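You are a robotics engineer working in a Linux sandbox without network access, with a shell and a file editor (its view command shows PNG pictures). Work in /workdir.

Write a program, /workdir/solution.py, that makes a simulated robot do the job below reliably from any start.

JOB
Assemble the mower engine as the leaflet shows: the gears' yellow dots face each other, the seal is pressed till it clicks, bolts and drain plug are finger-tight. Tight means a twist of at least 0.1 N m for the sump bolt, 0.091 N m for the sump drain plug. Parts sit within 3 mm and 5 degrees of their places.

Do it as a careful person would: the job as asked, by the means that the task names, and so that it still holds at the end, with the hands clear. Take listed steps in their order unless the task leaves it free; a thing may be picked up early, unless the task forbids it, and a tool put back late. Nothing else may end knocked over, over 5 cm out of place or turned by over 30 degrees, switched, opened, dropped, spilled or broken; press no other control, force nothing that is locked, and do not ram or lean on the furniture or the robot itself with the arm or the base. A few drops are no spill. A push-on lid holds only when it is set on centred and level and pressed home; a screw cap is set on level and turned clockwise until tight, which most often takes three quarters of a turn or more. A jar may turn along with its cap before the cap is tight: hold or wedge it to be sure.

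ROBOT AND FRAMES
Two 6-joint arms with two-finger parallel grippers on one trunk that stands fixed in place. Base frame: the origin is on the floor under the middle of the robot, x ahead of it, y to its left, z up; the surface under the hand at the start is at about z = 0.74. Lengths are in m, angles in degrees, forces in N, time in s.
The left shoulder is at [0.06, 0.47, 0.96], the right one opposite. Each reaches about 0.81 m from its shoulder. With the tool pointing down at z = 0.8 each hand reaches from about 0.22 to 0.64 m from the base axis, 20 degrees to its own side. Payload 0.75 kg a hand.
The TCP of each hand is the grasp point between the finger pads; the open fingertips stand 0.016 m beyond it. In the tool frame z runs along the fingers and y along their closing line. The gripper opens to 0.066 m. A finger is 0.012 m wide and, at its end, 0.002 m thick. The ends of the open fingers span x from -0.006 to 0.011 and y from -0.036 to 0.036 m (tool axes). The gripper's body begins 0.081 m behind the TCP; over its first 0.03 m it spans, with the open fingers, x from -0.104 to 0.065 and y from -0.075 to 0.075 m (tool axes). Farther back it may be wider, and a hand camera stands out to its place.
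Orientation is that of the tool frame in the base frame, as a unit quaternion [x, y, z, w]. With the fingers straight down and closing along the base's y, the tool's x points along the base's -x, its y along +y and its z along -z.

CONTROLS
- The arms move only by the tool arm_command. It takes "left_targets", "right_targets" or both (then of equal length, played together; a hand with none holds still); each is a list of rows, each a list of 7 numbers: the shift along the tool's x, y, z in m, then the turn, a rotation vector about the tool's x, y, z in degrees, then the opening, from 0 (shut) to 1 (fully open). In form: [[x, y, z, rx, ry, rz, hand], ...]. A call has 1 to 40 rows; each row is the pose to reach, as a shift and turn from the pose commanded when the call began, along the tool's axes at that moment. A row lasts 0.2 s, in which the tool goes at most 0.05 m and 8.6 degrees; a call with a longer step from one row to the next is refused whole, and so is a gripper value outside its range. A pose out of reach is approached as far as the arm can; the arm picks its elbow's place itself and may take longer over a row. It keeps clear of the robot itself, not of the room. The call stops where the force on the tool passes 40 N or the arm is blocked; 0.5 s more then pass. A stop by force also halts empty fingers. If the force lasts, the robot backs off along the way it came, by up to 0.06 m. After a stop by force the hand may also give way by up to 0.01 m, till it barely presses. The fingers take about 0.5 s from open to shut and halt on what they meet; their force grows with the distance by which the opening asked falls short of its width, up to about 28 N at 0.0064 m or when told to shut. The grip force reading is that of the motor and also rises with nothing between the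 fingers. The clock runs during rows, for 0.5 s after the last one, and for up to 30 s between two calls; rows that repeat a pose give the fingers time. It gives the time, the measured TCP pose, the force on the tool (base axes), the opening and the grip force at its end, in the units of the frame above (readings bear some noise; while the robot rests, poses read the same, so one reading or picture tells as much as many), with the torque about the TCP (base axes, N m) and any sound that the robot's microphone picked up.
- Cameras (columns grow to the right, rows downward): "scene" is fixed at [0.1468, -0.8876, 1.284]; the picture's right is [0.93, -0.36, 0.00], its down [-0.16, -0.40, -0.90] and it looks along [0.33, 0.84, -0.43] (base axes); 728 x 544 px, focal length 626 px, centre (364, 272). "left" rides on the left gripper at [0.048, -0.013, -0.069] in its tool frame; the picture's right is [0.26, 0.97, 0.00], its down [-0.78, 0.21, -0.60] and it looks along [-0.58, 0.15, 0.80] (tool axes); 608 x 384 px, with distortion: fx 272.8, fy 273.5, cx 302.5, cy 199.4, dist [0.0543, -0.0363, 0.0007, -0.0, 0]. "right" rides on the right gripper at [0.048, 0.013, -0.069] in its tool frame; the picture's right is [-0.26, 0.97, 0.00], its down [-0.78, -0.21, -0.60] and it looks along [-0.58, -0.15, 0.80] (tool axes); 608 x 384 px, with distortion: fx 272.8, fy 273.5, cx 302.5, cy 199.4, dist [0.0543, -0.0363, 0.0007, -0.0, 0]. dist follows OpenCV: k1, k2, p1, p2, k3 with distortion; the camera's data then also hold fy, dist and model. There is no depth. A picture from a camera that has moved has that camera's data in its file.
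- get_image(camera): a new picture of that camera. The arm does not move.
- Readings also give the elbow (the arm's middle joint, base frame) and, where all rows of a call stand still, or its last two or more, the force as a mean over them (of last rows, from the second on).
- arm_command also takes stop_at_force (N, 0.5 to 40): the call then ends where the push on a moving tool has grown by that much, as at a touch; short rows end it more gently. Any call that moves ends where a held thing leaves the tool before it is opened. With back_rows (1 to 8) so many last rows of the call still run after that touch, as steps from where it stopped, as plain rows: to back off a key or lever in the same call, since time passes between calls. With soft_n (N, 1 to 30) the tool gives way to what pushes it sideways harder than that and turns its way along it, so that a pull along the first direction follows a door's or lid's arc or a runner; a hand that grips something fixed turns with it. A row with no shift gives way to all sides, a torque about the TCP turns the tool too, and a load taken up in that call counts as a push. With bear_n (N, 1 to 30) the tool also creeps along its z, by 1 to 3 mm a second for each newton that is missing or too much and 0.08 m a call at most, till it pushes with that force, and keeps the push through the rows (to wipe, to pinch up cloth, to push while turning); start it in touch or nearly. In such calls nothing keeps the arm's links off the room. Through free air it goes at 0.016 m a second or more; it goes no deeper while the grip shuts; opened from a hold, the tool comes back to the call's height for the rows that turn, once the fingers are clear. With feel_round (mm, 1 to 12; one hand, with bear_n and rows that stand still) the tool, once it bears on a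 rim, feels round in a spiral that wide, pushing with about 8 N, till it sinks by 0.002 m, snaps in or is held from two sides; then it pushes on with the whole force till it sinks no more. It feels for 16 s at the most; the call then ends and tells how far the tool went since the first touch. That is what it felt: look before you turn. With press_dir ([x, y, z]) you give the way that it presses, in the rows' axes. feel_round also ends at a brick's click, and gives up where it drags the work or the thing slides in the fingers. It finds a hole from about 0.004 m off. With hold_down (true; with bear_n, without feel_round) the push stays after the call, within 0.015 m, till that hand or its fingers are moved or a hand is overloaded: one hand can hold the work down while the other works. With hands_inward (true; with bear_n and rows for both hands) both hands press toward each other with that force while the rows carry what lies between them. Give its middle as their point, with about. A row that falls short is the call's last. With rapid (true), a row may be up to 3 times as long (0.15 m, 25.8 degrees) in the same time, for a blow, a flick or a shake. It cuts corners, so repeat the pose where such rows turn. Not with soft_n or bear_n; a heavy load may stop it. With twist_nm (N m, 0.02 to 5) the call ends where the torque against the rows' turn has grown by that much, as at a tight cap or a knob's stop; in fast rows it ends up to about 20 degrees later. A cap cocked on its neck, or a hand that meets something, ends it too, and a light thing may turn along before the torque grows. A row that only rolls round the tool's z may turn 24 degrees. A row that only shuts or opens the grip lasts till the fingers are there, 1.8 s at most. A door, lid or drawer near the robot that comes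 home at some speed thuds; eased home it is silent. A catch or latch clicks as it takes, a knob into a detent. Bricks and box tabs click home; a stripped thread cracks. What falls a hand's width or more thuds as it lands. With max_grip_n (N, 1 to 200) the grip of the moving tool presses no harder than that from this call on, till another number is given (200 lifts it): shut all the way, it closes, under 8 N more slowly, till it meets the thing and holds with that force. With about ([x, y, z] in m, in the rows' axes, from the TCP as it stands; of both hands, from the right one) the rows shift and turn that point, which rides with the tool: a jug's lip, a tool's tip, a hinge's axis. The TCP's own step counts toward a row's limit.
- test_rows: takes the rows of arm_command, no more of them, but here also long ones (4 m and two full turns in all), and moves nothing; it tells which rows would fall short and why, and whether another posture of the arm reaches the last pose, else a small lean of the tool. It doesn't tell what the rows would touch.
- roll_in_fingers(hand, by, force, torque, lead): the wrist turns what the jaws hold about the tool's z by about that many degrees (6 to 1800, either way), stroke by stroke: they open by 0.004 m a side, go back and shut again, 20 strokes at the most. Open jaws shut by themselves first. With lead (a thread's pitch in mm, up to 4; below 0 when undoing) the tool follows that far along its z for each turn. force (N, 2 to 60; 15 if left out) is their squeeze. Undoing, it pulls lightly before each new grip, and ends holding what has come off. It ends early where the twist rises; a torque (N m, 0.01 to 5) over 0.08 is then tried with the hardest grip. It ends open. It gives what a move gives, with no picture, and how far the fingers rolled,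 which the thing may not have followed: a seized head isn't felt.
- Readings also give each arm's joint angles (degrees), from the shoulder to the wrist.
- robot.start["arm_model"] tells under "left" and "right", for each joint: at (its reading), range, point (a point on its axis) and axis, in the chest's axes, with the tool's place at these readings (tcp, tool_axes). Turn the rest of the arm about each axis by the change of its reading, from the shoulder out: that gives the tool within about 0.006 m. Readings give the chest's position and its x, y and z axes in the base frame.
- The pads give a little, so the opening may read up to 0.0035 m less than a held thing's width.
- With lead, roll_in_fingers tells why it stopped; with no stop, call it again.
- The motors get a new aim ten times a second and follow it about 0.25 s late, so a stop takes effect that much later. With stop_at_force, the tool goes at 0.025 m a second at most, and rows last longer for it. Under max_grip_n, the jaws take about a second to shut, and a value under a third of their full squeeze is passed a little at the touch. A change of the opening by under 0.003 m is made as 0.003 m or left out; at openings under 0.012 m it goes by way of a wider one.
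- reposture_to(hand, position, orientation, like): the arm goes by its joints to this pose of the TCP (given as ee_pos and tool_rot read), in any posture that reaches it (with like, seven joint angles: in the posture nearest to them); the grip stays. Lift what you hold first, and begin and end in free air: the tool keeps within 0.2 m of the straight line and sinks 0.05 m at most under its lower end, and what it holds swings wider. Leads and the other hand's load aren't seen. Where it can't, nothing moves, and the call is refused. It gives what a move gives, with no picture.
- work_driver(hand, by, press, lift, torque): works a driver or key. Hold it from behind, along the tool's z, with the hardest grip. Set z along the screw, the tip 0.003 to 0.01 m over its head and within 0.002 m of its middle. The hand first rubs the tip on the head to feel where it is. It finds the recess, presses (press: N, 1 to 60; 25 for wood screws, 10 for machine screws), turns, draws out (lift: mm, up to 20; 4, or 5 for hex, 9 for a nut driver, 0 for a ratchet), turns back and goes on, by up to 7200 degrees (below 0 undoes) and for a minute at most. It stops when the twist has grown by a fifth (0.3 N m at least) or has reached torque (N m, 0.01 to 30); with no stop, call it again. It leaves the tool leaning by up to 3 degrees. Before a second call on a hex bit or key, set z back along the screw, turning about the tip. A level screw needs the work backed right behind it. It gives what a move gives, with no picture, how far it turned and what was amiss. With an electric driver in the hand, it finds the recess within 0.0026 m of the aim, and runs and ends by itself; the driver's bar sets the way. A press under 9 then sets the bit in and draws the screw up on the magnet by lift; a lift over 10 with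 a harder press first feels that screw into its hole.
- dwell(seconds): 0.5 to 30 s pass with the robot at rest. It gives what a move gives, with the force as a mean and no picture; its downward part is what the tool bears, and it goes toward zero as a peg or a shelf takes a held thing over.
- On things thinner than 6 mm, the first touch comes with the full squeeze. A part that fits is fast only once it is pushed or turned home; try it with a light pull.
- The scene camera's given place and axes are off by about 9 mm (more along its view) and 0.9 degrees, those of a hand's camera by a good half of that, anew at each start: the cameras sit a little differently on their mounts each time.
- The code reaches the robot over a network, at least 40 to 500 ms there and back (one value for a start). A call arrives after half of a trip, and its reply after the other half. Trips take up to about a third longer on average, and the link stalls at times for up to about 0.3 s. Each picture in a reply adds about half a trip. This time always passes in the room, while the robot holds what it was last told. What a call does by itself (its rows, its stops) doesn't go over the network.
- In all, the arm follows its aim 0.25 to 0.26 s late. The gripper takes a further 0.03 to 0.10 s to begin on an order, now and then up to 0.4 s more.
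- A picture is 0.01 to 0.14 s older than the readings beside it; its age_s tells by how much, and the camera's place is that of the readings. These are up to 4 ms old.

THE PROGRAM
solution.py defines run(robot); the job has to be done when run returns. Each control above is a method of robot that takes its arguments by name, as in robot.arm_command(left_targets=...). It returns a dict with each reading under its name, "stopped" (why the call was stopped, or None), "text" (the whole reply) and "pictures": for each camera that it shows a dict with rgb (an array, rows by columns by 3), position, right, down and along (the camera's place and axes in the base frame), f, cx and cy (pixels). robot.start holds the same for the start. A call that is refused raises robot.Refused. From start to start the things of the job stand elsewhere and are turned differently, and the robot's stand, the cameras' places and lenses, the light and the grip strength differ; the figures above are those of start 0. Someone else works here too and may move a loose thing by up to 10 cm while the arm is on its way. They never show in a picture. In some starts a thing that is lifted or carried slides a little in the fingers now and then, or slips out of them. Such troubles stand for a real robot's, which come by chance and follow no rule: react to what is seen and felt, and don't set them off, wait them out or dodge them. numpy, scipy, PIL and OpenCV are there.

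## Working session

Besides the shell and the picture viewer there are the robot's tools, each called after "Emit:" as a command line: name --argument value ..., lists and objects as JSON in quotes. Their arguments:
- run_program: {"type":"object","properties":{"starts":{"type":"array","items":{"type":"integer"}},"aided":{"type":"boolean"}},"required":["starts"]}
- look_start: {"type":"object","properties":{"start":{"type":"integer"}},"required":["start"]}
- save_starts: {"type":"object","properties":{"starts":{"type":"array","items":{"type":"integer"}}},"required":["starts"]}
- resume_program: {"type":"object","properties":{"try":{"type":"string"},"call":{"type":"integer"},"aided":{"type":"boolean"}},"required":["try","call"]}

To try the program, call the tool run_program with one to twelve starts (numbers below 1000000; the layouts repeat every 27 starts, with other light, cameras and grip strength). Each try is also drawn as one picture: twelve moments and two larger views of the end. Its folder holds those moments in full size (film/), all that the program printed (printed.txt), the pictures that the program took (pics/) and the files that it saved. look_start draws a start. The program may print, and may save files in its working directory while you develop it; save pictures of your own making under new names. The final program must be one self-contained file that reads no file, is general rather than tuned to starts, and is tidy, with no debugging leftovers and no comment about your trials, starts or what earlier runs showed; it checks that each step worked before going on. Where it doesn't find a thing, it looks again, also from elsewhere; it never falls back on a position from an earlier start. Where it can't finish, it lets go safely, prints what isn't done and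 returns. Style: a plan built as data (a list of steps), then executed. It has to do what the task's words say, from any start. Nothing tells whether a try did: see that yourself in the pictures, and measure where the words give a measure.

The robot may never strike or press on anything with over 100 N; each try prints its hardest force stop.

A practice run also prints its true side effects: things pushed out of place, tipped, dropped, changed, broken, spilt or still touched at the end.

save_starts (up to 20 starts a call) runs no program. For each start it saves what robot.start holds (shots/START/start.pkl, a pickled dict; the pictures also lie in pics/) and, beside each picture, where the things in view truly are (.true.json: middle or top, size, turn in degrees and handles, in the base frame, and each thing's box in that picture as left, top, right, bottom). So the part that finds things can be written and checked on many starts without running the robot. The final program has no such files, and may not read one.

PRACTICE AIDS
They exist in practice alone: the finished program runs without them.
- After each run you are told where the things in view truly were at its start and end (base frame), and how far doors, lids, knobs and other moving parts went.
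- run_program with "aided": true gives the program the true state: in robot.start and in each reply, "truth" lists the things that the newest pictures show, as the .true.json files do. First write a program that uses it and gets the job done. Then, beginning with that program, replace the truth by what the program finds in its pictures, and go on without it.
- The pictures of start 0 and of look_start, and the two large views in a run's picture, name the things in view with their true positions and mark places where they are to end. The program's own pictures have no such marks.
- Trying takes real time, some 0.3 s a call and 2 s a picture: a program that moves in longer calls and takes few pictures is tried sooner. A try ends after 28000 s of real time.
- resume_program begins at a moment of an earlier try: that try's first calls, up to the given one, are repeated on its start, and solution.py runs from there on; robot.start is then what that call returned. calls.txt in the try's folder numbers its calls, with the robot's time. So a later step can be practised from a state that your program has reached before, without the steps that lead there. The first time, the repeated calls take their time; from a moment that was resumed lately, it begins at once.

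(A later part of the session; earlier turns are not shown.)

```bash
cd /workdir/dev; cat src/a_base.py src/f_fit.py
```

```text
"""Assembles the bottom end of a mower engine as its leaflet shows.

The robot first calibrates both arms on the grain of the bench and maps the parts by fitting
edge models to its hand cameras' pictures. Then it works through PLAN. Each part is looked at
again before it is taken, measured in the fingers, set in and checked on its seat.

Lengths are in metres and angles in radians, but for the shapes, which are drawn in millimetres.
Poses are 4 x 4 matrices in the robot's base frame.
"""
import copy
import functools
import itertools
from collections import Counter, namedtuple

import cv2
import numpy as np
from scipy.spatial.transform import Rotation

MM = 1e-3
DEG = np.pi / 180
BENCH, BENCH_SIZE = 0.74, np.array([0.6, 1.0])
UP = np.array([0.0, 0.0, 1.0])


class Trouble(Exception):
    """A step did not go as it should."""


# ---------------------------------------------------------------------------- geometry

def rot_x(a):
    c, s = np.cos(a), np.sin(a)
    return np.array([[1, 0, 0], [0, c, -s], [0, s, c]])


def rot_y(a):
    c, s = np.cos(a), np.sin(a)
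    return np.array([[c, 0, s], [0, 1, 0], [-s, 0, c]])


def rot_z(a):
    c, s = np.cos(a), np.sin(a)
    return np.array([[c, -s, 0], [s, c, 0], [0, 0, 1]])


def rot(vector):
    return cv2.Rodrigues(np.asarray(vector, float))[0]


def rotvec(matrix):
    return Rotation.from_matrix(matrix).as_rotvec()


def pose(position=(0, 0, 0), rotation=None):
    T = np.eye(4)
    T[:3, 3] = position
    if rotation is not None:
        T[:3, :3] = rotation
    return T


def inverse(T):
    return pose(-T[:3, :3].T @ T[:3, 3], T[:3, :3].T)


def carry(T, points):
    return np.asarray(points) @ T[:3, :3].T + T[:3, 3]


def shifted(T, by):
    return pose(T[:3, 3] + by, T[:3, :3])


def nudged(T, step):
    """T moved by step[:3] and turned about its own origin by step[3:], in base axes."""
    return pose(T[:3, 3] + step[:3], rot(step[3:]) @ T[:3, :3])


def turned(T, rotation, point):
    """T turned about a point."""
    return pose(point + rotation @ (T[:3, 3] - point), rotation @ T[:3, :3])


def gap(A, B):
    """The nudge that takes A to B."""
    return np.r_[B[:3, 3] - A[:3, 3], rotvec(B[:3, :3] @ A[:3, :3].T)]


def norm(v):
    return np.linalg.norm(v, axis=-1)


def unit(v):
    return v / np.maximum(norm(v), 1e-12)[..., None]


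def wrap(a, period=2 * np.pi):
    return (a + period / 2) % period - period / 2


def bearing(v):
    return np.arctan2(v[1], v[0])


def level(a):
    return np.array([np.cos(a), np.sin(a), 0.0])


def lean(T):
    return np.arccos(np.clip(T[2, 2], -1, 1))


def righting(axis, to=UP):
    """The smallest rotation that takes axis to another direction."""
    normal = np.cross(axis, to)
    return rot(unit(normal) * np.arctan2(norm(normal), axis @ to))


def tool_axes(heading, pitch=0.0):
    """Fingers down, the camera facing along heading, the tips swung that way by pitch."""
    return rot_z(heading) @ rot_y(-pitch) @ np.diag([-1.0, 1.0, -1.0])


# ---------------------------------------------------------------------------- kinematics

class Chain:
    """The six joints of one arm: waist, shoulder, elbow, forearm roll, wrist, tool roll."""

    UPPER, BEND, FORE, HAND = np.hypot(0.3, 0.06), np.arctan2(0.06, 0.3), 0.3, 0.1997
    FLANGE = np.array([[0.0, 0, 1], [0, 1, 0], [-1, 0, 0]])
    LOW = np.array([-170, -95, 22, -150, 9, -168]) * DEG
    HIGH = np.array([170, 70, 165, 150, 120, 168]) * DEG

    def __init__(self, side, shoulder):
        self.side, self.shoulder = side, shoulder

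    def links(self, q, longer=(0.0, 0.0)):
        """The tool's pose, and each joint's axis and a point on it."""
        s = self.side
        waist = rot_z(s * q[0])
        elbow = self.shoulder + (waist @ rot_y(q[1] + self.BEND))[:, 2] * (self.UPPER + longer[0])
        fore = waist @ rot_y(q[1] + q[2] - np.pi / 2)
        wrist = elbow + fore[:, 0] * (self.FORE + longer[1])
        rolled = fore @ rot_x(s * q[3])
        hand = rolled @ rot_y(q[4]) @ rot_x(s * q[5])
        axes = np.array([s * UP, waist[:, 1], waist[:, 1], s * fore[:, 0], rolled[:, 1], s * hand[:, 0]])
        points = np.array([self.shoulder, self.shoulder, elbow, wrist, wrist, wrist])
        return pose(wrist + hand[:, 0] * self.HAND, hand @ self.FLANGE), axes, points

    def forward(self, q):
        return self.links(q)[0]

    def jacobian(self, q, point=None):
        T, axes, points = self.links(q)
        return np.vstack([np.cross(axes, (T[:3, 3] if point is None else point) - points).T, axes.T])

    def weight(self, q, burden=0.0):
        """The torque on each joint of the arm's own weight, and of so many kilograms in its fingers."""
        T, axes, points = self.links(q)
        torque = np.zeros(6)
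        for mass, centre, joints in ((0.8, (points[1] + points[2]) / 2, 2), (0.6, (points[2] + points[3]) / 2, 3),
                                     (0.7, carry(T, [-0.01, 0, -0.12]), 6), (burden, carry(T, [0, 0, 0.01]), 6)):
            arm = centre - points
            torque[:joints] += (9.81 * mass * (axes[:, 1] * arm[:, 0] - axes[:, 0] * arm[:, 1]))[:joints]
        return torque

    def strain(self, q, T, burden):
        """The weight's torque on the shoulder, for stacks of joint angles with their poses."""
        elbow = self.UPPER * np.sin(q[..., 1] + self.BEND)
        wrist = elbow + self.FORE * np.sin(q[..., 1] + q[..., 2])
        offset = T[..., :2, 3] - self.shoulder[:2]
        tool = offset[..., 0] * np.cos(q[..., 0]) + offset[..., 1] * np.sin(self.side * q[..., 0])
        return 9.81 * (0.7 * elbow + 0.72 * wrist + (0.28 + burden) * tool)

    def backward(self, T):
        """The joint angles for a pose or a stack of poses, elbow up; not numbers out of reach."""
        w = T[..., :3, 3] - T[..., :3, 2] * self.HAND - self.shoulder
        d = np.where((norm(w) > 0.1) & (norm(w) < self.UPPER + self.FORE), norm(w), np.nan)
        heading = np.arctan2(w[..., 1], w[..., 0])
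        at_shoulder = np.arccos((self.UPPER ** 2 + d * d - self.FORE ** 2) / (2 * self.UPPER * d))
        at_elbow = np.arccos((self.UPPER ** 2 + self.FORE ** 2 - d * d) / (2 * self.UPPER * self.FORE))
        shoulder = np.arctan2(norm(w[..., :2]), w[..., 2]) - at_shoulder - self.BEND
        elbow = np.pi - at_elbow + self.BEND
        c, s, dip = np.cos(heading), np.sin(heading), shoulder + elbow - np.pi / 2
        fore = np.stack([c * np.cos(dip), s * np.cos(dip), -np.sin(dip), -s, c, 0 * c,
                         c * np.sin(dip), s * np.sin(dip), np.cos(dip)], -1).reshape(*d.shape, 3, 3)
        M = fore @ T[..., :3, :3] @ self.FLANGE.T
        return np.stack([self.side * heading, shoulder, elbow, self.side * np.arctan2(M[..., 1, 0], -M[..., 2, 0]),
                         np.arccos(np.clip(M[..., 0, 0], -1, 1)), self.side * np.arctan2(M[..., 0, 1], M[..., 0, 2])], -1)

    def leeway(self, q):
        """How far the joint nearest to the end of its range is from it."""
        return np.nan_to_num(np.minimum(q - self.LOW, self.HIGH - q).min(-1), nan=-1.0)

    def from_reply(self, reply, hand):
        """Joint angles that fit all of a reply's rounded readings best."""
        q = np.array(reply[hand + '_joint angles'])[[0, 1, 3, 4, 5, 6]] * DEG
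        read = pose(reply[hand + '_ee_pos'], Rotation.from_quat(reply[hand + '_tool_rot']).as_matrix())
        T, _, points = self.links(q)
        at_elbow = self.jacobian(q, points[2])[:3] * [1, 1, 0, 0, 0, 0]
        scale = np.repeat([1e4, 8e2], 3)
        A = np.vstack([self.jacobian(q) * scale[:, None], at_elbow * 1e4, np.eye(6) * 1.6e3])
        b = np.r_[gap(T, read) * scale, (reply[hand + '_elbow'] - points[2]) * 1e4, np.zeros(6)]
        return q + np.linalg.lstsq(A, b, rcond=None)[0]




# ---------------------------------------------------------------------------- fitting shapes to pictures

class Thing:
    def __init__(self, kind, T, score=0.0):
        self.kind, self.shape, self.T, self.score = kind, SHAPES[kind], T, score

    def at(self, T):
        return Thing(self.kind, T)

    def points(self, count=300):
        return carry(self.T, self.shape.cloud[::(len(self.shape.cloud) // count) | 1])

    def holds(self, points):
        return self.shape.holds(carry(inverse(self.T), points) / MM)

    def surrounds(self, point):
        """Whether a point lies in the middle of a small thing or in a bore."""
        if self.radius > 70 * MM:
            point = np.r_[point[:2], self.middle[2]] if self.kind == 'gasket' else point
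            return self.kind != 'rack' and self.holds(point + np.c_[circle(7 * MM, count=8), np.zeros(8)]).sum() > 4
        half = np.maximum((self.shape.high - self.shape.low) * [0.35, 0.35, 0.5], [7 * MM, 7 * MM, 0])
        return (np.abs((point - self.middle) @ self.T[:3, :3]) < half).all()

    @property
    def middle(self):
        return carry(self.T, (self.shape.low + self.shape.high) / 2)

    @property
    def radius(self):
        return norm(self.shape.high - self.shape.low) / 2

    def blocks(self, points, eye):
        back = inverse(self.T)
        return self.shape.blocks(carry(back, points), carry(back, eye))


def visible(points, view, others):
    seen = view.sees(view.project(points), 4) & ((points - view.eye) @ view.T[:3, 2] > 0.02)
    if seen.any():
        middle = points[seen].mean(0)
        way, spread = middle - view.eye, norm(points[seen] - middle).max()
        for other in others:
            nearest = view.eye + way * np.clip((other.middle - view.eye) @ way / (way @ way), 0, 1)
            if seen.any() and norm(nearest - other.middle) < other.radius + spread:
                seen[seen] = ~other.blocks(points[seen] + 1.2 * MM * unit(view.eye - points[seen]), view.eye)
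    return seen


class Sighting:
    """The edges of a thing that one picture should show, and the picture's contrast around them.

    The gasket has the same edges as the rim that it lies on, so only its colour counts.
    """

    BLEND = np.array([[0.33, 0.4, 0.27], [0.8, -0.8, 0], [0.3, 0.3, -0.6]], np.float32)
    GREENNESS = np.array([[-0.6, 1, -0.4]] * 3, np.float32) * 0.7

    def __init__(self, thing, view, others, reach):
        edges, blend = (thing.shape.silhouette, self.GREENNESS) if thing.kind == 'gasket' else (thing.shape.outline, self.BLEND)
        points, along = edges(carry(inverse(thing.T), view.eye))
        seen = visible(carry(thing.T, points), view, others)
        self.view, self.points, self.along, self.count = view, points[seen], along[seen], seen.sum()
        self.pixel = (thing.middle - view.eye) @ view.T[:3, 2] / view.focal[0]
        if self.count:
            uv, pad = view.project(carry(thing.T, self.points)), min(reach / abs(self.pixel), 150) + 8
            self.corner = np.maximum(uv.min(0) - pad, 0).astype(int)
            right, bottom = (uv.max(0) + pad).astype(int)
            self.image = np.sqrt(view.rgb[self.corner[1]:bottom, self.corner[0]:right] + np.float32(6)) @ blend.T

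    def lay(self, T):
        """The edges' pixels, their normals, and how the pixels follow a nudge of the thing."""
        points = carry(T, self.points)
        uv = self.view.project(points)
        slope = np.stack([self.view.project(points + 1e-5 * e) - uv for e in np.eye(3)], -1) * 1e5
        along = unit(np.einsum('nij,nj->ni', slope, self.along @ T[:3, :3].T))
        follow = np.concatenate([slope, np.cross((points - T[:3, 3])[:, None], slope)], 2)
        return uv - self.corner, along[:, ::-1] * [1, -1], follow

    def blur(self, sigma):
        smooth = cv2.GaussianBlur(self.image, (0, 0), sigma)
        du, dv = (cv2.Sobel(smooth, cv2.CV_32F, 1 - k, k, scale=np.hypot(sigma, 1) / 8) for k in (0, 1))
        self.tensor = np.stack([(du * du).sum(2), (du * dv).sum(2), (dv * dv).sum(2)], -1)

    def answer(self, uv, normal):
        """From 0 to 1, how well the picture shows an edge with this normal at each pixel."""
        a, b, c = np.moveaxis(sample(self.tensor, uv), -1, 0)
        across = np.maximum(a * normal[..., 0] ** 2 + 2 * b * normal[..., 0] * normal[..., 1] + c * normal[..., 1] ** 2, 0)
        return across / (across + 4 * np.maximum(a + c - across, 0) + 0.04)

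    def nearest_edges(self, uv, normal, reach):
        """How far along its normal each edge lies from one in the picture, and how clear that one is."""
        steps = np.arange(-reach - 1.5, reach + 1.6, 0.5)
        line = uv[:, None] + normal[:, None] * steps[:, None]
        profile = sum(sample(self.image, line + normal[:, None, ::-1] * [k, -k]) for k in (-0.8, 0, 0.8)) / 3
        strength, steps = norm(profile[:, 3:] - profile[:, :-3]), steps[:-3] + 0.75
        left, here, right = strength[:, :-2], strength[:, 1:-1], strength[:, 2:]
        clear = here ** 2 / (here ** 2 + 0.25) * (here >= left) * (here >= right)
        best = np.arange(len(uv)), (clear * np.sqrt(here) * np.exp(-(steps[1:-1] / reach) ** 2 * 1.5)).argmax(1)
        between = (right - left)[best] / np.maximum((2 * here - left - right)[best], 1e-6) / 4
        return steps[1:-1][best[1]] + np.clip(between, -0.25, 0.25), clear[best]


def sightings(thing, views, others=(), reach=4 * MM, most=6):
    """The pictures that show a thing best."""
    def merit(view):
        return unit(view.eye - thing.middle)[2] - 4 * norm(view.eye - thing.middle)

    found, others = [], [o for o in others if o is not thing]
    for view in sorted(views, key=merit, reverse=True):
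        if len(found) < most and visible(thing.points(24), view, ()).any():
            sighting = Sighting(thing, view, others, reach)
            found += [sighting] if sighting.count > 7 else []
    return found


def search(poses, sights, steps=np.zeros((1, 6)), grain=0.0):
    """Of these poses with each of these nudges, the one whose edges fall best on those in the pictures, and its score."""
    total, count = np.zeros((len(poses), len(steps))), 1e-9
    for s in sights:
        s.blur(max(0.6, 0.6 * grain / s.pixel))
        for scores, T in zip(total, poses):
            uv, normal, follow = (a[::1 + s.count // 150] for a in s.lay(T))
            scores += s.answer(uv + (follow @ steps.T).transpose(2, 0, 1), normal).mean(1) * min(s.count, 60)
        count += min(s.count, 60)
    i, j = np.unravel_index(total.argmax(), total.shape)
    return nudged(poses[i], steps[j]), total[i, j] / count


def refine(T, sights, freedom, reaches=(3, 2, 1.5, 1.5)):
    """Draws a pose onto the pictures' edges. The rows of freedom are the nudges that are likely."""
    start, amount = T, np.zeros(len(freedom))
    for reach in reaches:
        rows, misses, weights = [np.zeros((0, len(freedom)))], [[]], [[]]
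        for s in sights:
            uv, normal, follow = s.lay(T)
            miss, clear = s.nearest_edges(uv, normal, reach)
            rows.append(np.einsum('ni,nij->nj', normal, follow) @ freedom.T)
            misses.append(miss)
            weights.append(clear * min(1.0, (60 / s.count) ** 0.5))
        J, miss, clear = np.vstack(rows), np.concatenate(misses), np.concatenate(weights)
        step = np.zeros(len(freedom))
        for _ in range(4):
            w = 2 * clear / (1 + ((miss - J @ step) / (0.35 * reach)) ** 2) ** 1.5
            step = np.linalg.solve((J.T * w) @ J + np.eye(len(step)), (J.T * w) @ miss - amount)
        amount += step
        T = nudged(start, amount @ freedom)
    return T


def freedom(shift=(0, 0, 0), turn=(0, 0, 0), axes=np.eye(3), lever=(0, 0, 0)):
    """Likely shifts (mm) and turns (degrees) along and about these axes, which meet a lever short of the origin."""
    rows = np.kron(np.eye(2), axes.T) * np.r_[np.multiply(shift, MM), np.multiply(turn, DEG)][:, None]
    rows[:, :3] += np.cross(rows[:, 3:], lever)
    return rows[rows.any(1)]


def lattice(reach, grain, rises=(0,)):
    """Level shifts within reach, at each of these rises."""
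    steps = np.arange(-round(reach / grain), round(reach / grain) + 1) * grain
    return np.array([(x, y, z, 0, 0, 0) for x in steps for y in steps for z in rises if np.hypot(x, y) <= reach * 1.1])


class Fingertips:
    """The edges of the open fingers that stand out in their own camera's pictures."""

    def __init__(self, view):
        ends = np.array([corners[[[0, 1], [2, 5], [3, 7]]] for corners in finger_corners(view.width)]).reshape(-1, 2, 3)
        along = np.repeat(ends[:, 1] - ends[:, 0], 20, 0)
        self.edges = np.repeat(ends[:, 0], 20, 0) + along * np.tile(np.linspace(0.05, 0.8, 20), 6)[:, None], unit(along)
        self.kind, self.T, self.middle, self.shape = 'fingers', view.tool, view.tool[:3, 3], self

    def outline(self, eye):
        return self.edges


def find_fingertips(arm, views):
    """Places the fingers in front of their camera; they are what stays sharp in the mean of its pictures."""
    own = [v for v in views if v.arm is arm]
    mean = copy.copy(own[-1])
    mean.rgb, mean.hidden = sum(v.rgb.astype(np.float32) for v in own) / len(own), None
    sights = [Sighting(Fingertips(mean), mean, (), 6 * MM)]
    T, _ = search([mean.tool], sights, lattice(3.5 * MM, 0.5 * MM, np.arange(-3, 3.1, 0.5) * MM), 0.5 * MM)
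    T = refine(T, sights, freedom((2, 2, 2), (0, 0, 0.1), T[:3, :3]))
    arm.tips = arm.tips @ inverse(mean.tool) @ T
    for v in own:
        arm.place(v)
```

```bash
cd /workdir/dev; sed -n 284,464p src/j_shop.py
```

```text
        there = thing.at(spun(seat, bearing((inverse(seat) @ thing.T)[:, 0])))
        ahead = np.array([-0.6, 0, 0.8]) * max(65 * MM, 1.3 * thing.radius)
        for attempt in range(3):
            if attempt or step.kind in BROAD:
                self.stand_over(there.middle, ahead, OPEN, 0.0, shunned=views)
            views.append(self.busy.look())
            highest = step.mouths[0] if attempt == 2 else step.release
            seen = fit_on_axis(there, views, others, max(highest - step.seat, 24) * MM)
            proud = (carry(seen.T, feet(step.kind))[:, 2] - seat[2, 3]).max()
            note('gauge', thing.kind, gap(seat, seen.T) / SCALE, proud / MM, seen.score, view=views[-1], things=[seen])  #dev
            if seen.score > PLAIN and (attempt or not FLUSH < proud < 2 * FLUSH):
                break
        if seen.score < (0.8 if step.kind in BROAD else SEEN):
            self.mounted.remove(thing)
            raise Trouble('the %s does not show in its place' % step.kind)
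        thing.T = seen.T
        return proud

    # ------------------------------------------------------------------------ handling

    def close_on(self, thing, pick):
        """From right above, goes down to a thing and grips it."""
        arm, tool = pick.arm, thing.T @ pick.grip
        near = shifted(tool, UP * np.clip(thing.points()[:, 2].max() - carry(tool, PAD)[2] + 5 * MM, 8 * MM, 22 * MM))
        arm.glide(near)
        arm.settle(near, carry(near, PAD), slacks(1, 1.5, 1.5, 1.5), 5)
        if pick.hold.floor < 0:
            # A thin thing may need the fingertips right on the bench, but they must not drag there.
            arm.poise(tool, carry(tool, PAD), slacks(0.8, 1.2, 1, 1))
            arm.dip(arm.tool[2, 3] - tool[2, 3] + 0.7 * MM)
            note('touch', gap(arm.tool, tool) / SCALE, arm.force)  #dev
            arm.relax()
        else:
            arm.glide(tool, 0.03)
            arm.settle(tool, carry(tool, PAD), slacks(1, 0.7, 1.5, 1.5), 6)
        note('at grip', gap(arm.tool, tool) / SCALE)  #dev
        if norm(carry(arm.tool, PAD) - carry(tool, PAD)) > 4 * MM:
            raise Trouble('the %s hand does not get down to the %s' % (arm.hand, thing.kind))
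        self.recognise(arm, thing)
        if norm(carry(thing.T @ pick.grip, PAD) - carry(tool, PAD)) > 4 * MM:
            raise Trouble('the %s has moved under the fingers' % thing.kind)
        if thing.kind in GENTLE:
            arm.pinch(GENTLE[thing.kind])
        else:
            arm.grip(0.0)
        arm.burden = BURDENS.get(thing.kind, 0.0)
        self.load = Load(arm, thing, pick.hold, squared(pick.grip, pick.hold))
        note('shut', arm.width / MM, arm.reply[arm.hand + '_finger_force'], gap(inverse(pick.grip), self.load.inside) / SCALE)  #dev

    def take(self, thing, pick):
        arm, relief = pick.arm, self.relief(thing)
        widths = np.minimum(pick.hold.across * MM + np.array([12, 9, 6]) * MM, OPEN)
        _, opening = cheapest((awkwardness(arm, thing.T @ pick.grip[None], HOVER, relief, w)[0] - w / (8 * MM), w) for w in widths)
        self.travel(arm, shifted(thing.T @ pick.grip, UP * HOVER), opening)
        self.recognise(arm, thing)
        self.close_on(thing, pick)
        if arm.strained:
            self.draw_in()
        else:
            arm.lift(HOVER)
        self.load.check(self.others(thing))

    def let_go(self, rise):
        load, arm = self.load, self.load.arm
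        arm.relax()
        load.thing.T, self.load, arm.burden = load.T, None, 0.0
        arm.grip(min(max(load.hold.across * MM, arm.width) + 5 * MM, OPEN))
        arm.lift(rise)

    def put_down(self, T):
        load, arm = self.load, self.load.arm
        self.travel(arm, shifted(load.tool_to_rest(T), UP * HOVER))
        load.measure(self.others(load.thing))
        tool = load.tool_to_rest(T)
        arm.glide(shifted(tool, UP * 6 * MM))
        arm.settle(shifted(tool, UP * 6 * MM), T[:3, 3], slacks(1.5, 2, 1, 3), 3)
        arm.glide(shifted(tool, UP * -1 * MM), 0.02, free=False)
        note('down', gap(load.T, T) / SCALE)  #dev
        self.let_go(HOVER)
        load.thing.T = pose([*load.thing.T[:2, 3], T[2, 3]], T[:3, :3])

    def lay_aside(self):
        """Sets the load down on a free place, or else where it came from."""
        load = self.load
        spot = None if load.thing.kind in BROAD else Routes(self, step_of(load.thing), load.thing).stopover(load.arm, load.grip, load.hold)[1]
        self.put_down(load.origin if spot is None else spot)

    def easiest(self, thing):
        return easy_picks(self.arms, thing, self.relief(thing))[0]

    def shift(self, thing):
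        """Moves a thing to a free place."""
        pick = self.easiest(thing)
        if not np.isfinite(pick.cost):
            raise Trouble('no hand gets at the %s' % thing.kind)
        self.take(thing, pick)
        self.lay_aside()
        self.recognise(self.busy, thing)

    def uncover(self, thing):
        """Lays aside what lies on a thing."""
        for other in self.loose:
            if rests_on(other, thing):
                self.shift(other)

    def bring(self, routes, detour):
        """Carries the load over its place and returns its pose for letting go; or sets it down for a better grip."""
        load, arm = self.load, self.load.arm
        for _ in range(4):
            grip = load.grip
            cost, goal = routes.seating(arm, grip, load.hold)
            onward, spot = routes.stopover(arm, grip, load.hold) if cost > routes.least + detour else (np.inf, None)
            if onward + detour < cost:
                self.put_down(spot)
                return self.recognise(arm, load.thing)
            if not np.isfinite(cost):
                break
            self.travel(arm, shifted(load.tool_for(goal), UP * routes.rise))
            load.check(self.others(load.thing))
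            if norm(gap(grip, load.grip)[3:]) < 3 * DEG:
                return goal
        raise Trouble('the %s lies badly in the fingers' % load.thing.kind)

    def push(self, routes):
        """Makes one stroke with the bolt in the hand, and looks where the thing has got to; returns the stroke's way."""
        load, arm, thing = self.load, self.load.arm, routes.target
        _, start, way = routes.pushing(arm, load.grip)
        if start is None:
            raise Trouble('the bolt lies badly in the fingers')
        tool = load.tool_for(start)
        note('stroke of', _, start[:3, 3] / MM, way / MM, float(lean(start) / DEG), float(np.arccos(-tool[2, 2]) / DEG))  #dev
        for rise, speed, slack in ((routes.rise, 0.06, slacks(1, 2, 2, 3)), (0, 0.03, slacks(1.2, 0.8, 2, 3))):
            arm.glide(shifted(tool, UP * rise), speed)
            arm.settle(shifted(tool, UP * rise), start[:3, 3] + UP * rise, slack, 5)
        note('behind', gap(load.T, start) / SCALE, arm.force, view=arm.look(), things=[thing, load.thing.at(load.T)])  #dev
        arm.glide(shifted(tool, way), 0.02, free=False)
        note('raked', gap(load.T, shifted(start, way)) / SCALE, arm.force, view=arm.look(), things=[load.thing.at(load.T)])  #dev
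        arm.lift(routes.rise)
        load.check(self.others(load.thing))
        thing.T = shifted(thing.T, way - unit(way) * 8 * MM)
        self.seek(thing)
        return unit(way)

    def rake(self, thing):
        """Pushes a thing out of a corner with the tip of a bolt; says whether there was a way to."""
        bolts, last = [other for other in self.loose if other.kind == 'bolt' and other is not thing], np.zeros(3)
        for detour in DETOUR * np.arange(1, 9):
            if not bolts or not self.strokes or self.easiest(thing).cost < TIGHT:
                break
            bolt = self.load.thing if self.load else min(bolts, key=lambda bolt: self.easiest(bolt).cost)
            routes = Raking(self, bolt, thing, last)
            pick = None if self.load else routes.best_pick(detour)
            note('rake with', routes.least, 'now', self.easiest(thing).cost, *((pick.arm.hand, pick.cost, pick.hold) if pick else ()))  #dev
            if (pick.cost if pick else routes.least) > HOPELESS:
                break
            if pick:
                self.take(bolt, pick)
            if self.bring(routes, detour) is not None:
                self.strokes -= 1
                last = self.push(routes)
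        if self.load:
            self.lay_aside()
        return last.any()

    def dislodge(self, thing):
        """Rakes at a thing, or else clears a neighbour away, or else the thing itself; says whether any of it could be done."""
        if self.rake(thing):
            return True
        near = [other for other in self.loose if other.kind not in BROAD and 0 < norm(other.middle - thing.middle) < 0.12]
        for other in [*near, thing]:
            if self.easiest(other).cost < (HOPELESS if other is thing else CORNERED):
                self.shift(other)
                return True
        return False

    def make_room(self):
        """Moves those parts to free places that the hands would hardly get at once the cover is on."""
        closed, troubled = [Thing(step.kind, self.place_of(step, step.seat)) for step in PLAN if step.kind in ('cover', 'bolt')], False

        def hemmed_in(thing):
            relief = Relief(closed + [other for other in self.others(thing) if other.kind not in BROAD])
```

```bash
cd /workdir/dev; cat src/i_plan.py src/h_room.py
```

```text
# ---------------------------------------------------------------------------- the plan

# Where a part goes in the engine's frame: its place, and the heights of its foot where it has to find a way in,
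# where it is let go and where it ends (all in mm); how hard it may be pushed (N); its turn; what is done to it then.
Step = namedtuple('Step', 'kind at mouths release seat force turn finish', defaults=(0, 0.0, None))
CRANK_END, CRANK_STEP, DOWEL_END = 146, 120, 82.7
PLAN = [
    Step('timing gear', (0, 0), [CRANK_END, CRANK_STEP], 61.6, 61.6, 14, bearing(CAM_AT)),
    Step('camshaft', CAM_AT, [39], 27, 27, 8, bearing(CAM_AT) + np.pi),
    Step('governor gear', GOVERNOR_AT, [86.5], 62.8, 62.8, 8),
    Step('sleeve', GOVERNOR_AT, [86.5], 73.5, 73.5, 5),
    Step('washer', (0, 0), [CRANK_END], 122, 75.6),
    Step('bearing', (0, 0), [CRANK_END, CRANK_STEP], 112, 77.6, 8, finish='press'),
    *(Step('dowel', at, [RIM], 64, 62.7, 26, finish='press') for at in DOWELS_AT),
    Step('gasket', (0, 0), [DOWEL_END], 81.5, RIM),
    Step('cover', (0, 0), [CRANK_END, 111.5, 88, DOWEL_END], 73.5, 73.5, 14),
    *(Step('bolt', at, [98.2], 70, 60.3, 5, finish='screw') for at in BOLTS_AT),
    Step('plug', PLUG_AT, [103.8], 104.3, 95.2, finish='screw'),
    Step('seal', (0, 0), [CRANK_END], 122, 108, finish='press'),
    Step('pulley', (0, 0), [CRANK_END], 119.9, 119.9, 20),
]
HOVER, THREAD, FIRST_TURN = 30 * MM, 1.25 * MM, 40 * DEG
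# Costs: of a stop on the bench, and of grips that are better avoided, likely to fail and not worth a try.
DETOUR, TIGHT, CORNERED, HOPELESS = 3.0, 8.0, 13.0, 36.0
ATTEMPTS = 6

Pick = namedtuple('Pick', 'cost arm hold grip')


def cheapest(options):
    return min(options, key=lambda option: option[0])


def step_of(thing):
    return next(step for step in PLAN if step.kind == thing.kind)


def picks(arms, kind, hold, T, relief, onward=(0, 0)):
    """Each arm's best way to take a kind from this pose with this hold, given what the way on will cost."""
    for arm, then in zip(arms, onward):
        costs = grip_costs(arm, kind, hold, T, HOVER, relief) + then
        best = np.unravel_index(costs.argmin(), costs.shape)
        yield Pick(costs[best], arm, hold, grips(kind, hold)[best])


def easy_picks(arms, thing, relief, limit=np.inf):
    """The ways to take a thing with any hold that may cost less than the limit, the easiest first."""
    found = []
    for hold in HOLDS[thing.kind]:
        if hold.cost <= min([limit, *(pick.cost for pick in found)]):
            found += picks(arms, thing.kind, hold, thing.T, relief)
    return sorted(found, key=lambda pick: pick.cost)


def clearance(step, height):
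    """How far above this height a hand is clear of the engine."""
    return (step.mouths[0] + 12 - height) * MM


class Routes:
    """The ways in which the arms can bring a part to its place."""

    def __init__(self, shop, step, thing):
        self.arms, self.thing, self.kind, self.hold = shop.arms, thing, step.kind, HOLDS[step.kind][0]
        self.relief, self.burden = shop.relief(thing), BURDENS.get(step.kind, 0)
        self.spots = self.relief.free_spots(shop.bench, min(norm(thing.shape.cloud - thing.shape.cloud.mean(0)).max() + 6 * MM, 80 * MM))
        self.goal, self.rise = shop.place_of(step, step.release), clearance(step, step.release)
        self.seats = [self.seat_costs(arm) for arm in self.arms]
        self.least = np.min(self.seats) + (0 if 0 in LOOKS[self.kind].leans else 5)

    def seat_costs(self, arm):
        """What each grip costs at the end of the way."""
        costs = grip_costs(arm, self.kind, self.hold, self.goal, self.rise, self.relief, 1.5 * MM) + self.keeling(grips(self.kind, self.hold))
        return costs if self.kind in KEYED else costs.min(1, keepdims=True)

    def keeling(self, grips):
        """The cost of pushing a dowel home with slanting fingers."""
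        return (np.arccos(np.clip(-grips[..., 2, 2], -1, 1)) / (15 * DEG)) ** 2 * (self.kind == 'dowel')

    def direct(self, T, relief=None):
        return cheapest(picks(self.arms, self.kind, self.hold, T, relief, self.seats))

    def best_pick(self, detour):
        """The pick that leads straight to the seat, unless a stop on the bench makes all easier."""
        best = self.direct(self.thing.T, self.relief)
        for pick in easy_picks(self.arms, self.thing, self.relief, best.cost)[:3]:
            if pick.cost + detour + self.least < best.cost:
                onward, _ = self.stopover(pick.arm, squared(pick.grip, pick.hold), pick.hold)
                best = cheapest([best, pick._replace(cost=pick.cost + detour + onward)])
        return best

    def seating(self, arm, grip, hold):
        """The cost of seating the part from this grip, and its pose for that."""
        goals = np.array([spun(self.goal, turn) for turn in np.arange(0, 1 if self.kind in KEYED else 360, 5) * DEG])
        costs = awkwardness(arm, goals @ grip, self.rise, self.relief, (hold.across + 3) * MM, self.burden)
        if self.kind == 'plug':
            costs = np.max([np.roll(costs, turn) for turn in range(round(FIRST_TURN / (5 * DEG)) + 1)], axis=0)
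        return cheapest(zip(costs + (drawbacks(self.kind, hold, grip) + self.keeling(grip) if hold == self.hold else np.inf), goals))

    def stopover(self, arm, grip, hold):
        """The cost of going on from this grip by way of a place on the bench, and the part's pose there."""
        turns, lying = [rot_z(turn) for turn in np.arange(0, 360, 15) * DEG], lean(self.thing.T) > 70 * DEG
        rests = turns * (0 in LOOKS[self.kind].leans) + [R @ self.thing.T[:3, :3] for R in turns if lying]
        rests = [set_on_bench(self.thing.at(pose(rotation=R))).T for R in rests]
        guesses = []
        for spot in self.spots:
            poses = pose([*spot, 0]) @ rests
            costs = awkwardness(arm, poses @ grip, HOVER, burden=self.burden)
            costs[self.relief.room(poses, self.thing.at(pose()).points(), 3.0, -MM) < 5 * MM] = np.inf
            some = np.argsort(costs)[:min(np.isfinite(costs).sum(), 12 if lying or self.kind in KEYED else 1)]
            guesses += [(costs[i] + self.direct(poses[i]).cost, poses[i]) for i in some]
        best = np.inf, None
        for guess, T in sorted(guesses, key=lambda guess: guess[0]):
            if guess < best[0] - 0.7:
                down = awkwardness(arm, shifted(T, UP * 2.5 * MM)[None] @ grip, HOVER, self.relief, (hold.across + 6) * MM, self.burden)[0]
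                best = cheapest([best, (down + self.direct(T, self.relief).cost, T)])
        return best


class Raking(Routes):
    """The ways in which the arms can push a thing out of a corner with the tip of a bolt."""

    def __init__(self, shop, bolt, target, last):
        self.arms, self.target, self.others = shop.arms, target, [thing for thing in shop.others(bolt) if thing is not target]
        self.cleared = Relief(self.others)
        strokes = [stroke for turn in range(0, 360, 15) for stroke in self.strokes_along(level(turn * DEG), last)]
        self.strokes = sorted(strokes, key=lambda stroke: stroke[0])[:24]
        super().__init__(shop, step_of(bolt), bolt)
        self.rise = HOVER

    def strokes_along(self, way, last):
        """The pushes this way, well into where the target is easy to take: their costs, and the tip's start, way and length."""
        body, kind, options, before = self.target.points(), self.target.kind, [(np.inf, 0)], np.inf
        middle, tucked, toil = np.r_[body.mean(0)[:2], BENCH], overlap(self.target, self.others), 4 * max(-way @ last, 0)
        for far in np.arange(15, 200, 15) * MM:
            there = self.target.at(shifted(self.target.T, way * far))
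            grazing = max(overlap(there, self.others) - tucked, 0)
            toil += 0.75 + 12 * grazing
            if grazing > 0.25 or toil > min(options)[0]:
                break
            cost = min(pick.cost for hold in HOLDS[kind][:3] for pick in picks(self.arms, kind, hold, there.T, self.cleared))
            options.append((max(cost, before) + toil, far))
            before = cost
        (cost, far), across = min(options), np.cross(UP, way)
        sides = (body - middle) @ across
        for aside, worse in ((0, 0), (0.6 * sides.min(), 4), (0.6 * sides.max(), 4)) if far else ():
            starts = middle + across * aside - way * np.arange(-25, 60)[:, None] * MM
            near = norm(starts[:, None, :2] - body[:, :2]).min(1) < 7.5 * MM
            # A ring is drawn by its hole.
            first = 25 if not aside and not near[25] else np.flatnonzero(near).max() + 1
            yield cost + worse, starts[first] + UP * 2 * MM, way, min(far, 50 * MM) + 8 * MM

    def pushing(self, arm, grip):
        """The cost of the best push with this grip on the bolt, the bolt's pose at its start, and its way."""
        probe = self.thing.at(inverse(grip)).points(120)
        radial = bearing(self.target.middle - arm.chain.shoulder)
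        tools = np.array([pose(rotation=tool_axes(radial + turn, slant) @ rot_z(roll)) for slant, turn, roll in
                          np.array(list(itertools.product(range(2, 51, 8), range(-60, 61, 30), range(0, 360, 20)))) * DEG])
        tools = tools[(tools @ inverse(grip))[:, 2, 2] > np.cos(62 * DEG)]
        bolts = tools @ inverse(grip)
        tools[:, :3, 3] -= bolts[:, :3, 3] + bolts[:, :3, 2] * 2 * MM
        tools[:, 2, 3] -= (tools[:, 2, :3] @ probe.T).min(1) + tools[:, 2, 3]
        best = np.inf, None, None
        for worth, start, way, whole in self.strokes:
            # A shank that leans over the thing would ride up on it.
            slant = bolts[:, :3, 2] @ way
            costs = riding = np.where(slant > 0, 16, 3) * slant ** 2
            for length in np.linspace(0, whole, int(whole / (17 * MM)) + 2):
                some, relief = np.flatnonzero(costs + worth < best[0]), self.cleared if length else self.relief
                if not len(some):
                    break
                poses, before = pose(start + way * length) @ tools[some], costs[some]
                room = relief.room(poses, probe, 3.0, 0.0)
                here = awkwardness(arm, poses, HOVER, relief, self.hold.width * MM) + np.where(room > 0.5 * MM, 8 * np.exp(-room / MM), np.inf)
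                costs = np.full(len(tools), np.inf)
                costs[some] = np.maximum(before, here + riding[some])
                total = costs.min() + worth + (whole - length) / (12 * MM)
                if length > 18 * MM and total < best[0]:
                    best = total, pose(start) @ tools[costs.argmin()] @ inverse(grip), way * length
        return best

    def seat_costs(self, arm):
        table = grips(self.kind, self.hold)[:, 0]
        return np.array([[self.pushing(arm, grip)[0] if 0.45 < -grip[2, 2] < 0.8 else np.inf] for grip in table])

    def seating(self, arm, grip, hold):
        return self.pushing(arm, grip)[:2] if hold == self.hold else (np.inf, None)


# ---------------------------------------------------------------------------- room for the hand

def section(x0, x1, y0, y1, z, step, filled=False):
    """Points round a rectangle across the tool, or all over it; in millimetres."""
    xs, ys = (np.linspace(a, b, int((b - a) / step) + 2) for a, b in ((x0, x1), (y0, y1)))
    return [(x, y, z) for x in xs for y in ys if filled or x in (x0, x1) or y in (y0, y1)]


FINGER_DEPTHS, FINGER_SIDES = (-15.5, 45, 81), ((-1.5, -23, -27), (9.5, 21, 21), (0, 5.5, 8), (2.3, 28, 28))
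FINGER_SKIN = np.vstack([section(*(np.interp(-z, FINGER_DEPTHS, side) for side in FINGER_SIDES), z, 3 + (15.5 - z) / 8)
                         for z in (15.5, 12.5, 9, 5, 0, -6, -13, -21, -30, -40, -51, -63, -75)]) * MM
BODY_SKIN = np.vstack([section(*sides, filled=True) for sides in (
    (-20, 20, -78, 78, -76.5, 10), (-38, 32, -78, 78, -92, 14), (40, 58, -28, 28, -76.5, 10), (67, 67, -28, 28, -88, 10),
    (-106, -60, -28, 28, -97, 14), (-122, -122, -28, 28, -126, 14))] + [section(-48, 48, -48, 48, z, 24) for z in (-140, -170, -200, -230)]) * MM
# The robot's own body reaches to this x, up to this height.
TRUNK, TRUNK_TOP = 0.168, 0.97


def hand_points(width):
    """Points on the hand at this opening, in the tool's frame."""
    finger = FINGER_SKIN + [0, width / 2, 0]
    return np.vstack([finger, finger * [1, -1, 1], BODY_SKIN])


class Relief:
    """The heights of the things on the bench, grown sideways by several margins."""

    CORNER, SIZE, MARGINS = np.array([0.1, -0.8]), (900, 1600), np.array([0, 1, 2, 3, 5, 8, 12])

    def __init__(self, things):
        heights = np.zeros(self.SIZE, np.float32)
        heights[:round((TRUNK - self.CORNER[0]) / MM) - 6] = TRUNK_TOP
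        for thing in things:
            points = carry(thing.T, thing.shape.cloud)
            np.maximum.at(heights, self.cells(points), points[:, 2].astype(np.float32))
        heights = cv2.morphologyEx(heights, cv2.MORPH_CLOSE, np.ones((3, 3)))
        self.maps = np.dstack([cv2.dilate(heights, cv2.getStructuringElement(cv2.MORPH_ELLIPSE, (2 * m + 1,) * 2))
                               for m in self.MARGINS])

    def cells(self, points):
        return tuple(np.clip((points[..., k] - self.CORNER[k]) / MM + 0.5, 0, self.SIZE[k] - 1).astype(int) for k in (0, 1))

    def room(self, poses, points, upright, floor):
        """For each pose of these points, how near they come to a thing; room above one counts upright times."""
        placed = (points @ np.swapaxes(poses[..., :3, :3], -1, -2) + poses[..., None, :3, 3]).astype(np.float32)
        over = np.maximum(placed[..., 2:] - self.maps[self.cells(placed)], 0)
        room = np.hypot(self.MARGINS.astype(np.float32) * MM, upright * over).min((-1, -2))
        return np.where(placed[..., 2].min(-1) > BENCH + floor, np.minimum(room, 12 * MM), 0)

    def free_spots(self, bench, radius):
        """Places in the middle of the bench that are open for this radius, the most open first."""
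        free = np.zeros(self.SIZE, np.uint8)
        cv2.fillConvexPoly(free, cv2.convexHull(np.int32(self.cells(bench)[::-1]).T.copy()), 1)
        places = np.array(list(itertools.product(np.arange(0.26, 0.62 + radius, 0.01), np.arange(-0.4 - 2 * radius, 0.4 + 2 * radius, 0.01))))
        room = cv2.distanceTransform(free * (self.maps[..., 0] == 0), cv2.DIST_L2, 5)[self.cells(places)] * MM
        spots = []
        for i in np.argsort(-room)[:(room > radius).sum()]:
            if all(norm(places[i] - spot) > 35 * MM for spot in spots):
                spots.append(places[i])
        return spots


# ---------------------------------------------------------------------------- grips

# How a kind is held: the width between the fingers, how far down its axis the fingertips go and its greatest
# width across the fingers' way (mm), and the tool's pitches to that axis. A kind's first hold seats it. The others,
# at a cost, only move it on the bench: the tool may be rolled, and the thing lie askew till the fingers shut.
Hold = namedtuple('Hold', 'width floor across pitches cost roll askew', defaults=(range(0, 41, 10), 0, 0, 0))
ANY_PITCH = range(0, 141, 10)
HOLDS = {
    'timing gear': [Hold(38, 4, 42)], 'camshaft': [Hold(14, 54, 14, range(0, 71, 10))], 'governor gear': [Hold(43, 1.5, 47)],
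    'sleeve': [Hold(12, 9.5, 12, ANY_PITCH)], 'washer': [Hold(35, -0.5, 36)], 'bearing': [Hold(42, 3, 44)],
    'dowel': [Hold(10, 9.5, 10, ANY_PITCH), Hold(10, 12, 10, ANY_PITCH, 1)], 'gasket': [Hold(17.5, -1.5, 19)], 'cover': [Hold(45, 27, 46, range(0, 46, 5))],
    'plug': [Hold(16, 11.2, 18.5, ANY_PITCH)], 'seal': [Hold(35.8, 2.5, 36)], 'pulley': [Hold(52, 8, 54)],
    'bolt': [Hold(13, 40.3, 15, ANY_PITCH), Hold(49, 19.5, 50, (82, 90, 98), 3, 90),
             *(Hold(8, floor, 8 + abs(askew) / 3.5, range(30, 141, 6), (30 - floor) / 8 + (askew / 25) ** 2, 0, askew)
               for floor in (19, 13, 7, 1) for askew in (0, 18, -18, 35, -35, 50, -50))],
}
BURDENS = {'camshaft': 0.45, 'cover': 0.45}
# A firm grip buckles the gasket and squashes the seal: the fingers shut on them only to this width.
GENTLE = {'gasket': 17 * MM, 'seal': 32 * MM}
# How far apart (mm) the fingertips stand on a part to press it down.
PRESSING = {'timing gear': 27, 'sleeve': 0, 'washer': 27, 'bearing': 27, 'dowel': 0, 'cover': 39, 'seal': 27, 'pulley': 22}
REMEDIES = {'gasket': 'coax', **dict.fromkeys(PRESSING, 'press')}


def awkwardness(arm, tools, rise, relief=None, width=OPEN, burden=0.0):
    """The cost of each of these tool poses, to be come down to from this much higher with the fingers so wide."""
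    cost = np.full(len(tools), np.inf)
    slant, skew = np.arccos(np.clip(-tools[:, 2, 2], -1, 1)), np.abs(tools[:, 2, 1])
    some = np.flatnonzero((slant < 56 * DEG) & (skew < 0.7))
    low, high = arm.rough_joints(tools[some]), arm.rough_joints(pose(UP * rise) @ tools[some])
    leeway = np.minimum(arm.chain.leeway(low), arm.chain.leeway(high))
    strain = np.maximum(arm.chain.strain(low, tools[some], burden) - arm.STRENGTH + 0.1, 0)
    off_trunk = (tools[some, 0, :3] @ BODY_SKIN.T).min(1) + tools[some, 0, 3] - TRUNK
    cost[some] = np.where((leeway > 1.5 * DEG) & (np.abs(low - high).max(-1) < 60 * DEG) & (off_trunk > 0),
                          (np.maximum(15 * DEG - leeway, 0) / (7 * DEG)) ** 2 + 3 * strain + 4 * np.exp(-off_trunk / (8 * MM)), np.inf)
    if relief:
        some = np.isfinite(cost)
        room = relief.room(tools[some], hand_points(width), 3.0, -1.6 * MM - 5 * MM * skew[some])
        cost[some] += np.where(room > 0.5 * MM, 12 * np.exp(-room / (1.5 * MM)) + (12 * MM - room) / (30 * MM), np.inf)
    for mishap in arm.mishaps:
        cost += 5 * np.exp(-norm(tools[:, :3, 3] - mishap[:3, 3]) / (100 * MM) - ((tools - mishap)[:, :3, :3] ** 2).sum((1, 2)))
    # The wrist is softest against a slant across the arm.
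    sideways = np.cross(unit((tools[:, :3, 3] - arm.chain.shoulder) * [1, 1, 0]), tools[:, :3, 2])[:, 2]
    return cost + (slant / (25 * DEG)) ** 2 + (skew / 0.2) ** 2 + (sideways / 0.4) ** 2


def grip_sites(kind):
    """Where and facing which way the fingers may take a kind. The cover swings unless its boss is held by two of its twelve flats."""
    if kind != 'gasket':
        step = 30 if kind == 'cover' else 6 if kind in THREADED else 10
        return np.array([pose(rotation=rot_z(heading * DEG)) for heading in range(0, 360, step)])
    band, eyes = Shape(1).line(belt(WALL, 0), 0, 1, 0).edges, np.array(DOWELS_AT + BOLTS_AT)
    band = band[norm(band[:, None, :2] - eyes).argmin(0)]
    return np.array([pose((np.r_[eye, 0] + 0.7 * outward) * MM, rot_z(bearing(along * way)))
                     for eye, along, outward in zip(eyes, band[:, 3:6], band[:, 6:]) for way in (1, -1)])


def fouls(kind, hold, grip):
    """Whether the shutting fingers would meet a wider piece of the thing than the one that they are to hold."""
    x, y, z = (carry(inverse(squared(grip, hold)), SHAPES[kind].cloud) / MM).T
    back, front, inner = (np.interp(-z, FINGER_DEPTHS, side) for side in FINGER_SIDES[:3])
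    between = (x > back - 2.5) & (x < front + 2.5) & (z < 17)
    return sum((side * y - inner).max(initial=0, where=between) for side in (1, -1)) > hold.width + 2


@functools.cache
def grips(kind, hold):
    """The tool's poses in the frame of a thing that it holds so, by pitch and site."""
    sites, table = grip_sites(kind), []
    for pitch in np.union1d(hold.pitches, np.negative(hold.pitches)) * DEG:
        axes = tool_axes(0, pitch)
        pad = np.array([4, 0, 15 - (3 - 5 * abs(np.cos(pitch)) if hold.cost else 4 * abs(np.sin(pitch)))])
        if hold.floor < 0:
            # Only the lower corner of a slanting fingertip gets at the edge of a thin thing.
            pad = pad - [3.5 * np.sign(np.round(axes[2, 0], 3)), 0, 0]
        lowest = ((np.array([(-1, 0, 15), (9, 0, 15), (-4, 0, 7), (10.5, 0, 7)]) - pad) @ axes[2]).min()
        table.append(sites @ pose(UP * (hold.floor - lowest) * MM, axes @ rot_z((hold.roll + hold.askew) * DEG)) @ pose(-pad * MM))
    return np.array([row for row in table if not (hold.cost and fouls(kind, hold, row[0]))])


def squared(grip, hold):
    """What becomes of a grip once the fingers have shut."""
    return turned(grip, rot(grip[:3, 2] * -hold.askew * DEG), carry(grip, [4 * MM, 0, 0]))


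def drawbacks(kind, hold, grips):
    """The cost of grips that slant on a thin thing, take the gasket elsewhere than at a dowel's eye,
    take a hexagon by its corners, or hide a bolt's shank behind its head."""
    if hold.floor < 0:
        elsewhere = norm(grips[..., :2, 3] - feet(kind)[0, :2]) > 20 * MM
        return 12 * (1 + grips[..., 2, 2]) + 15.0 * elsewhere
    if kind not in THREADED or hold.cost:
        return 0.0
    off_flats = wrap(np.arctan2(grips[..., 1, 0], grips[..., 0, 0]), 60 * DEG) / (30 * DEG)
    end_on = np.abs(grips[..., 2, :3] @ unit(np.array([44, 0, -82]))) > np.cos(27 * DEG)
    return 2.0 * off_flats ** 2 if kind == 'plug' else 0.5 * off_flats ** 2 + 5.0 * end_on


def grip_costs(arm, kind, hold, T, rise, relief=None, spare=3 * MM):
    table = grips(kind, hold)
    costs = awkwardness(arm, T @ table.reshape(-1, 4, 4), rise, relief, hold.across * MM + 2 * spare, BURDENS.get(kind, 0))
    return costs.reshape(table.shape[:2]) + hold.cost + drawbacks(kind, hold, table)
```

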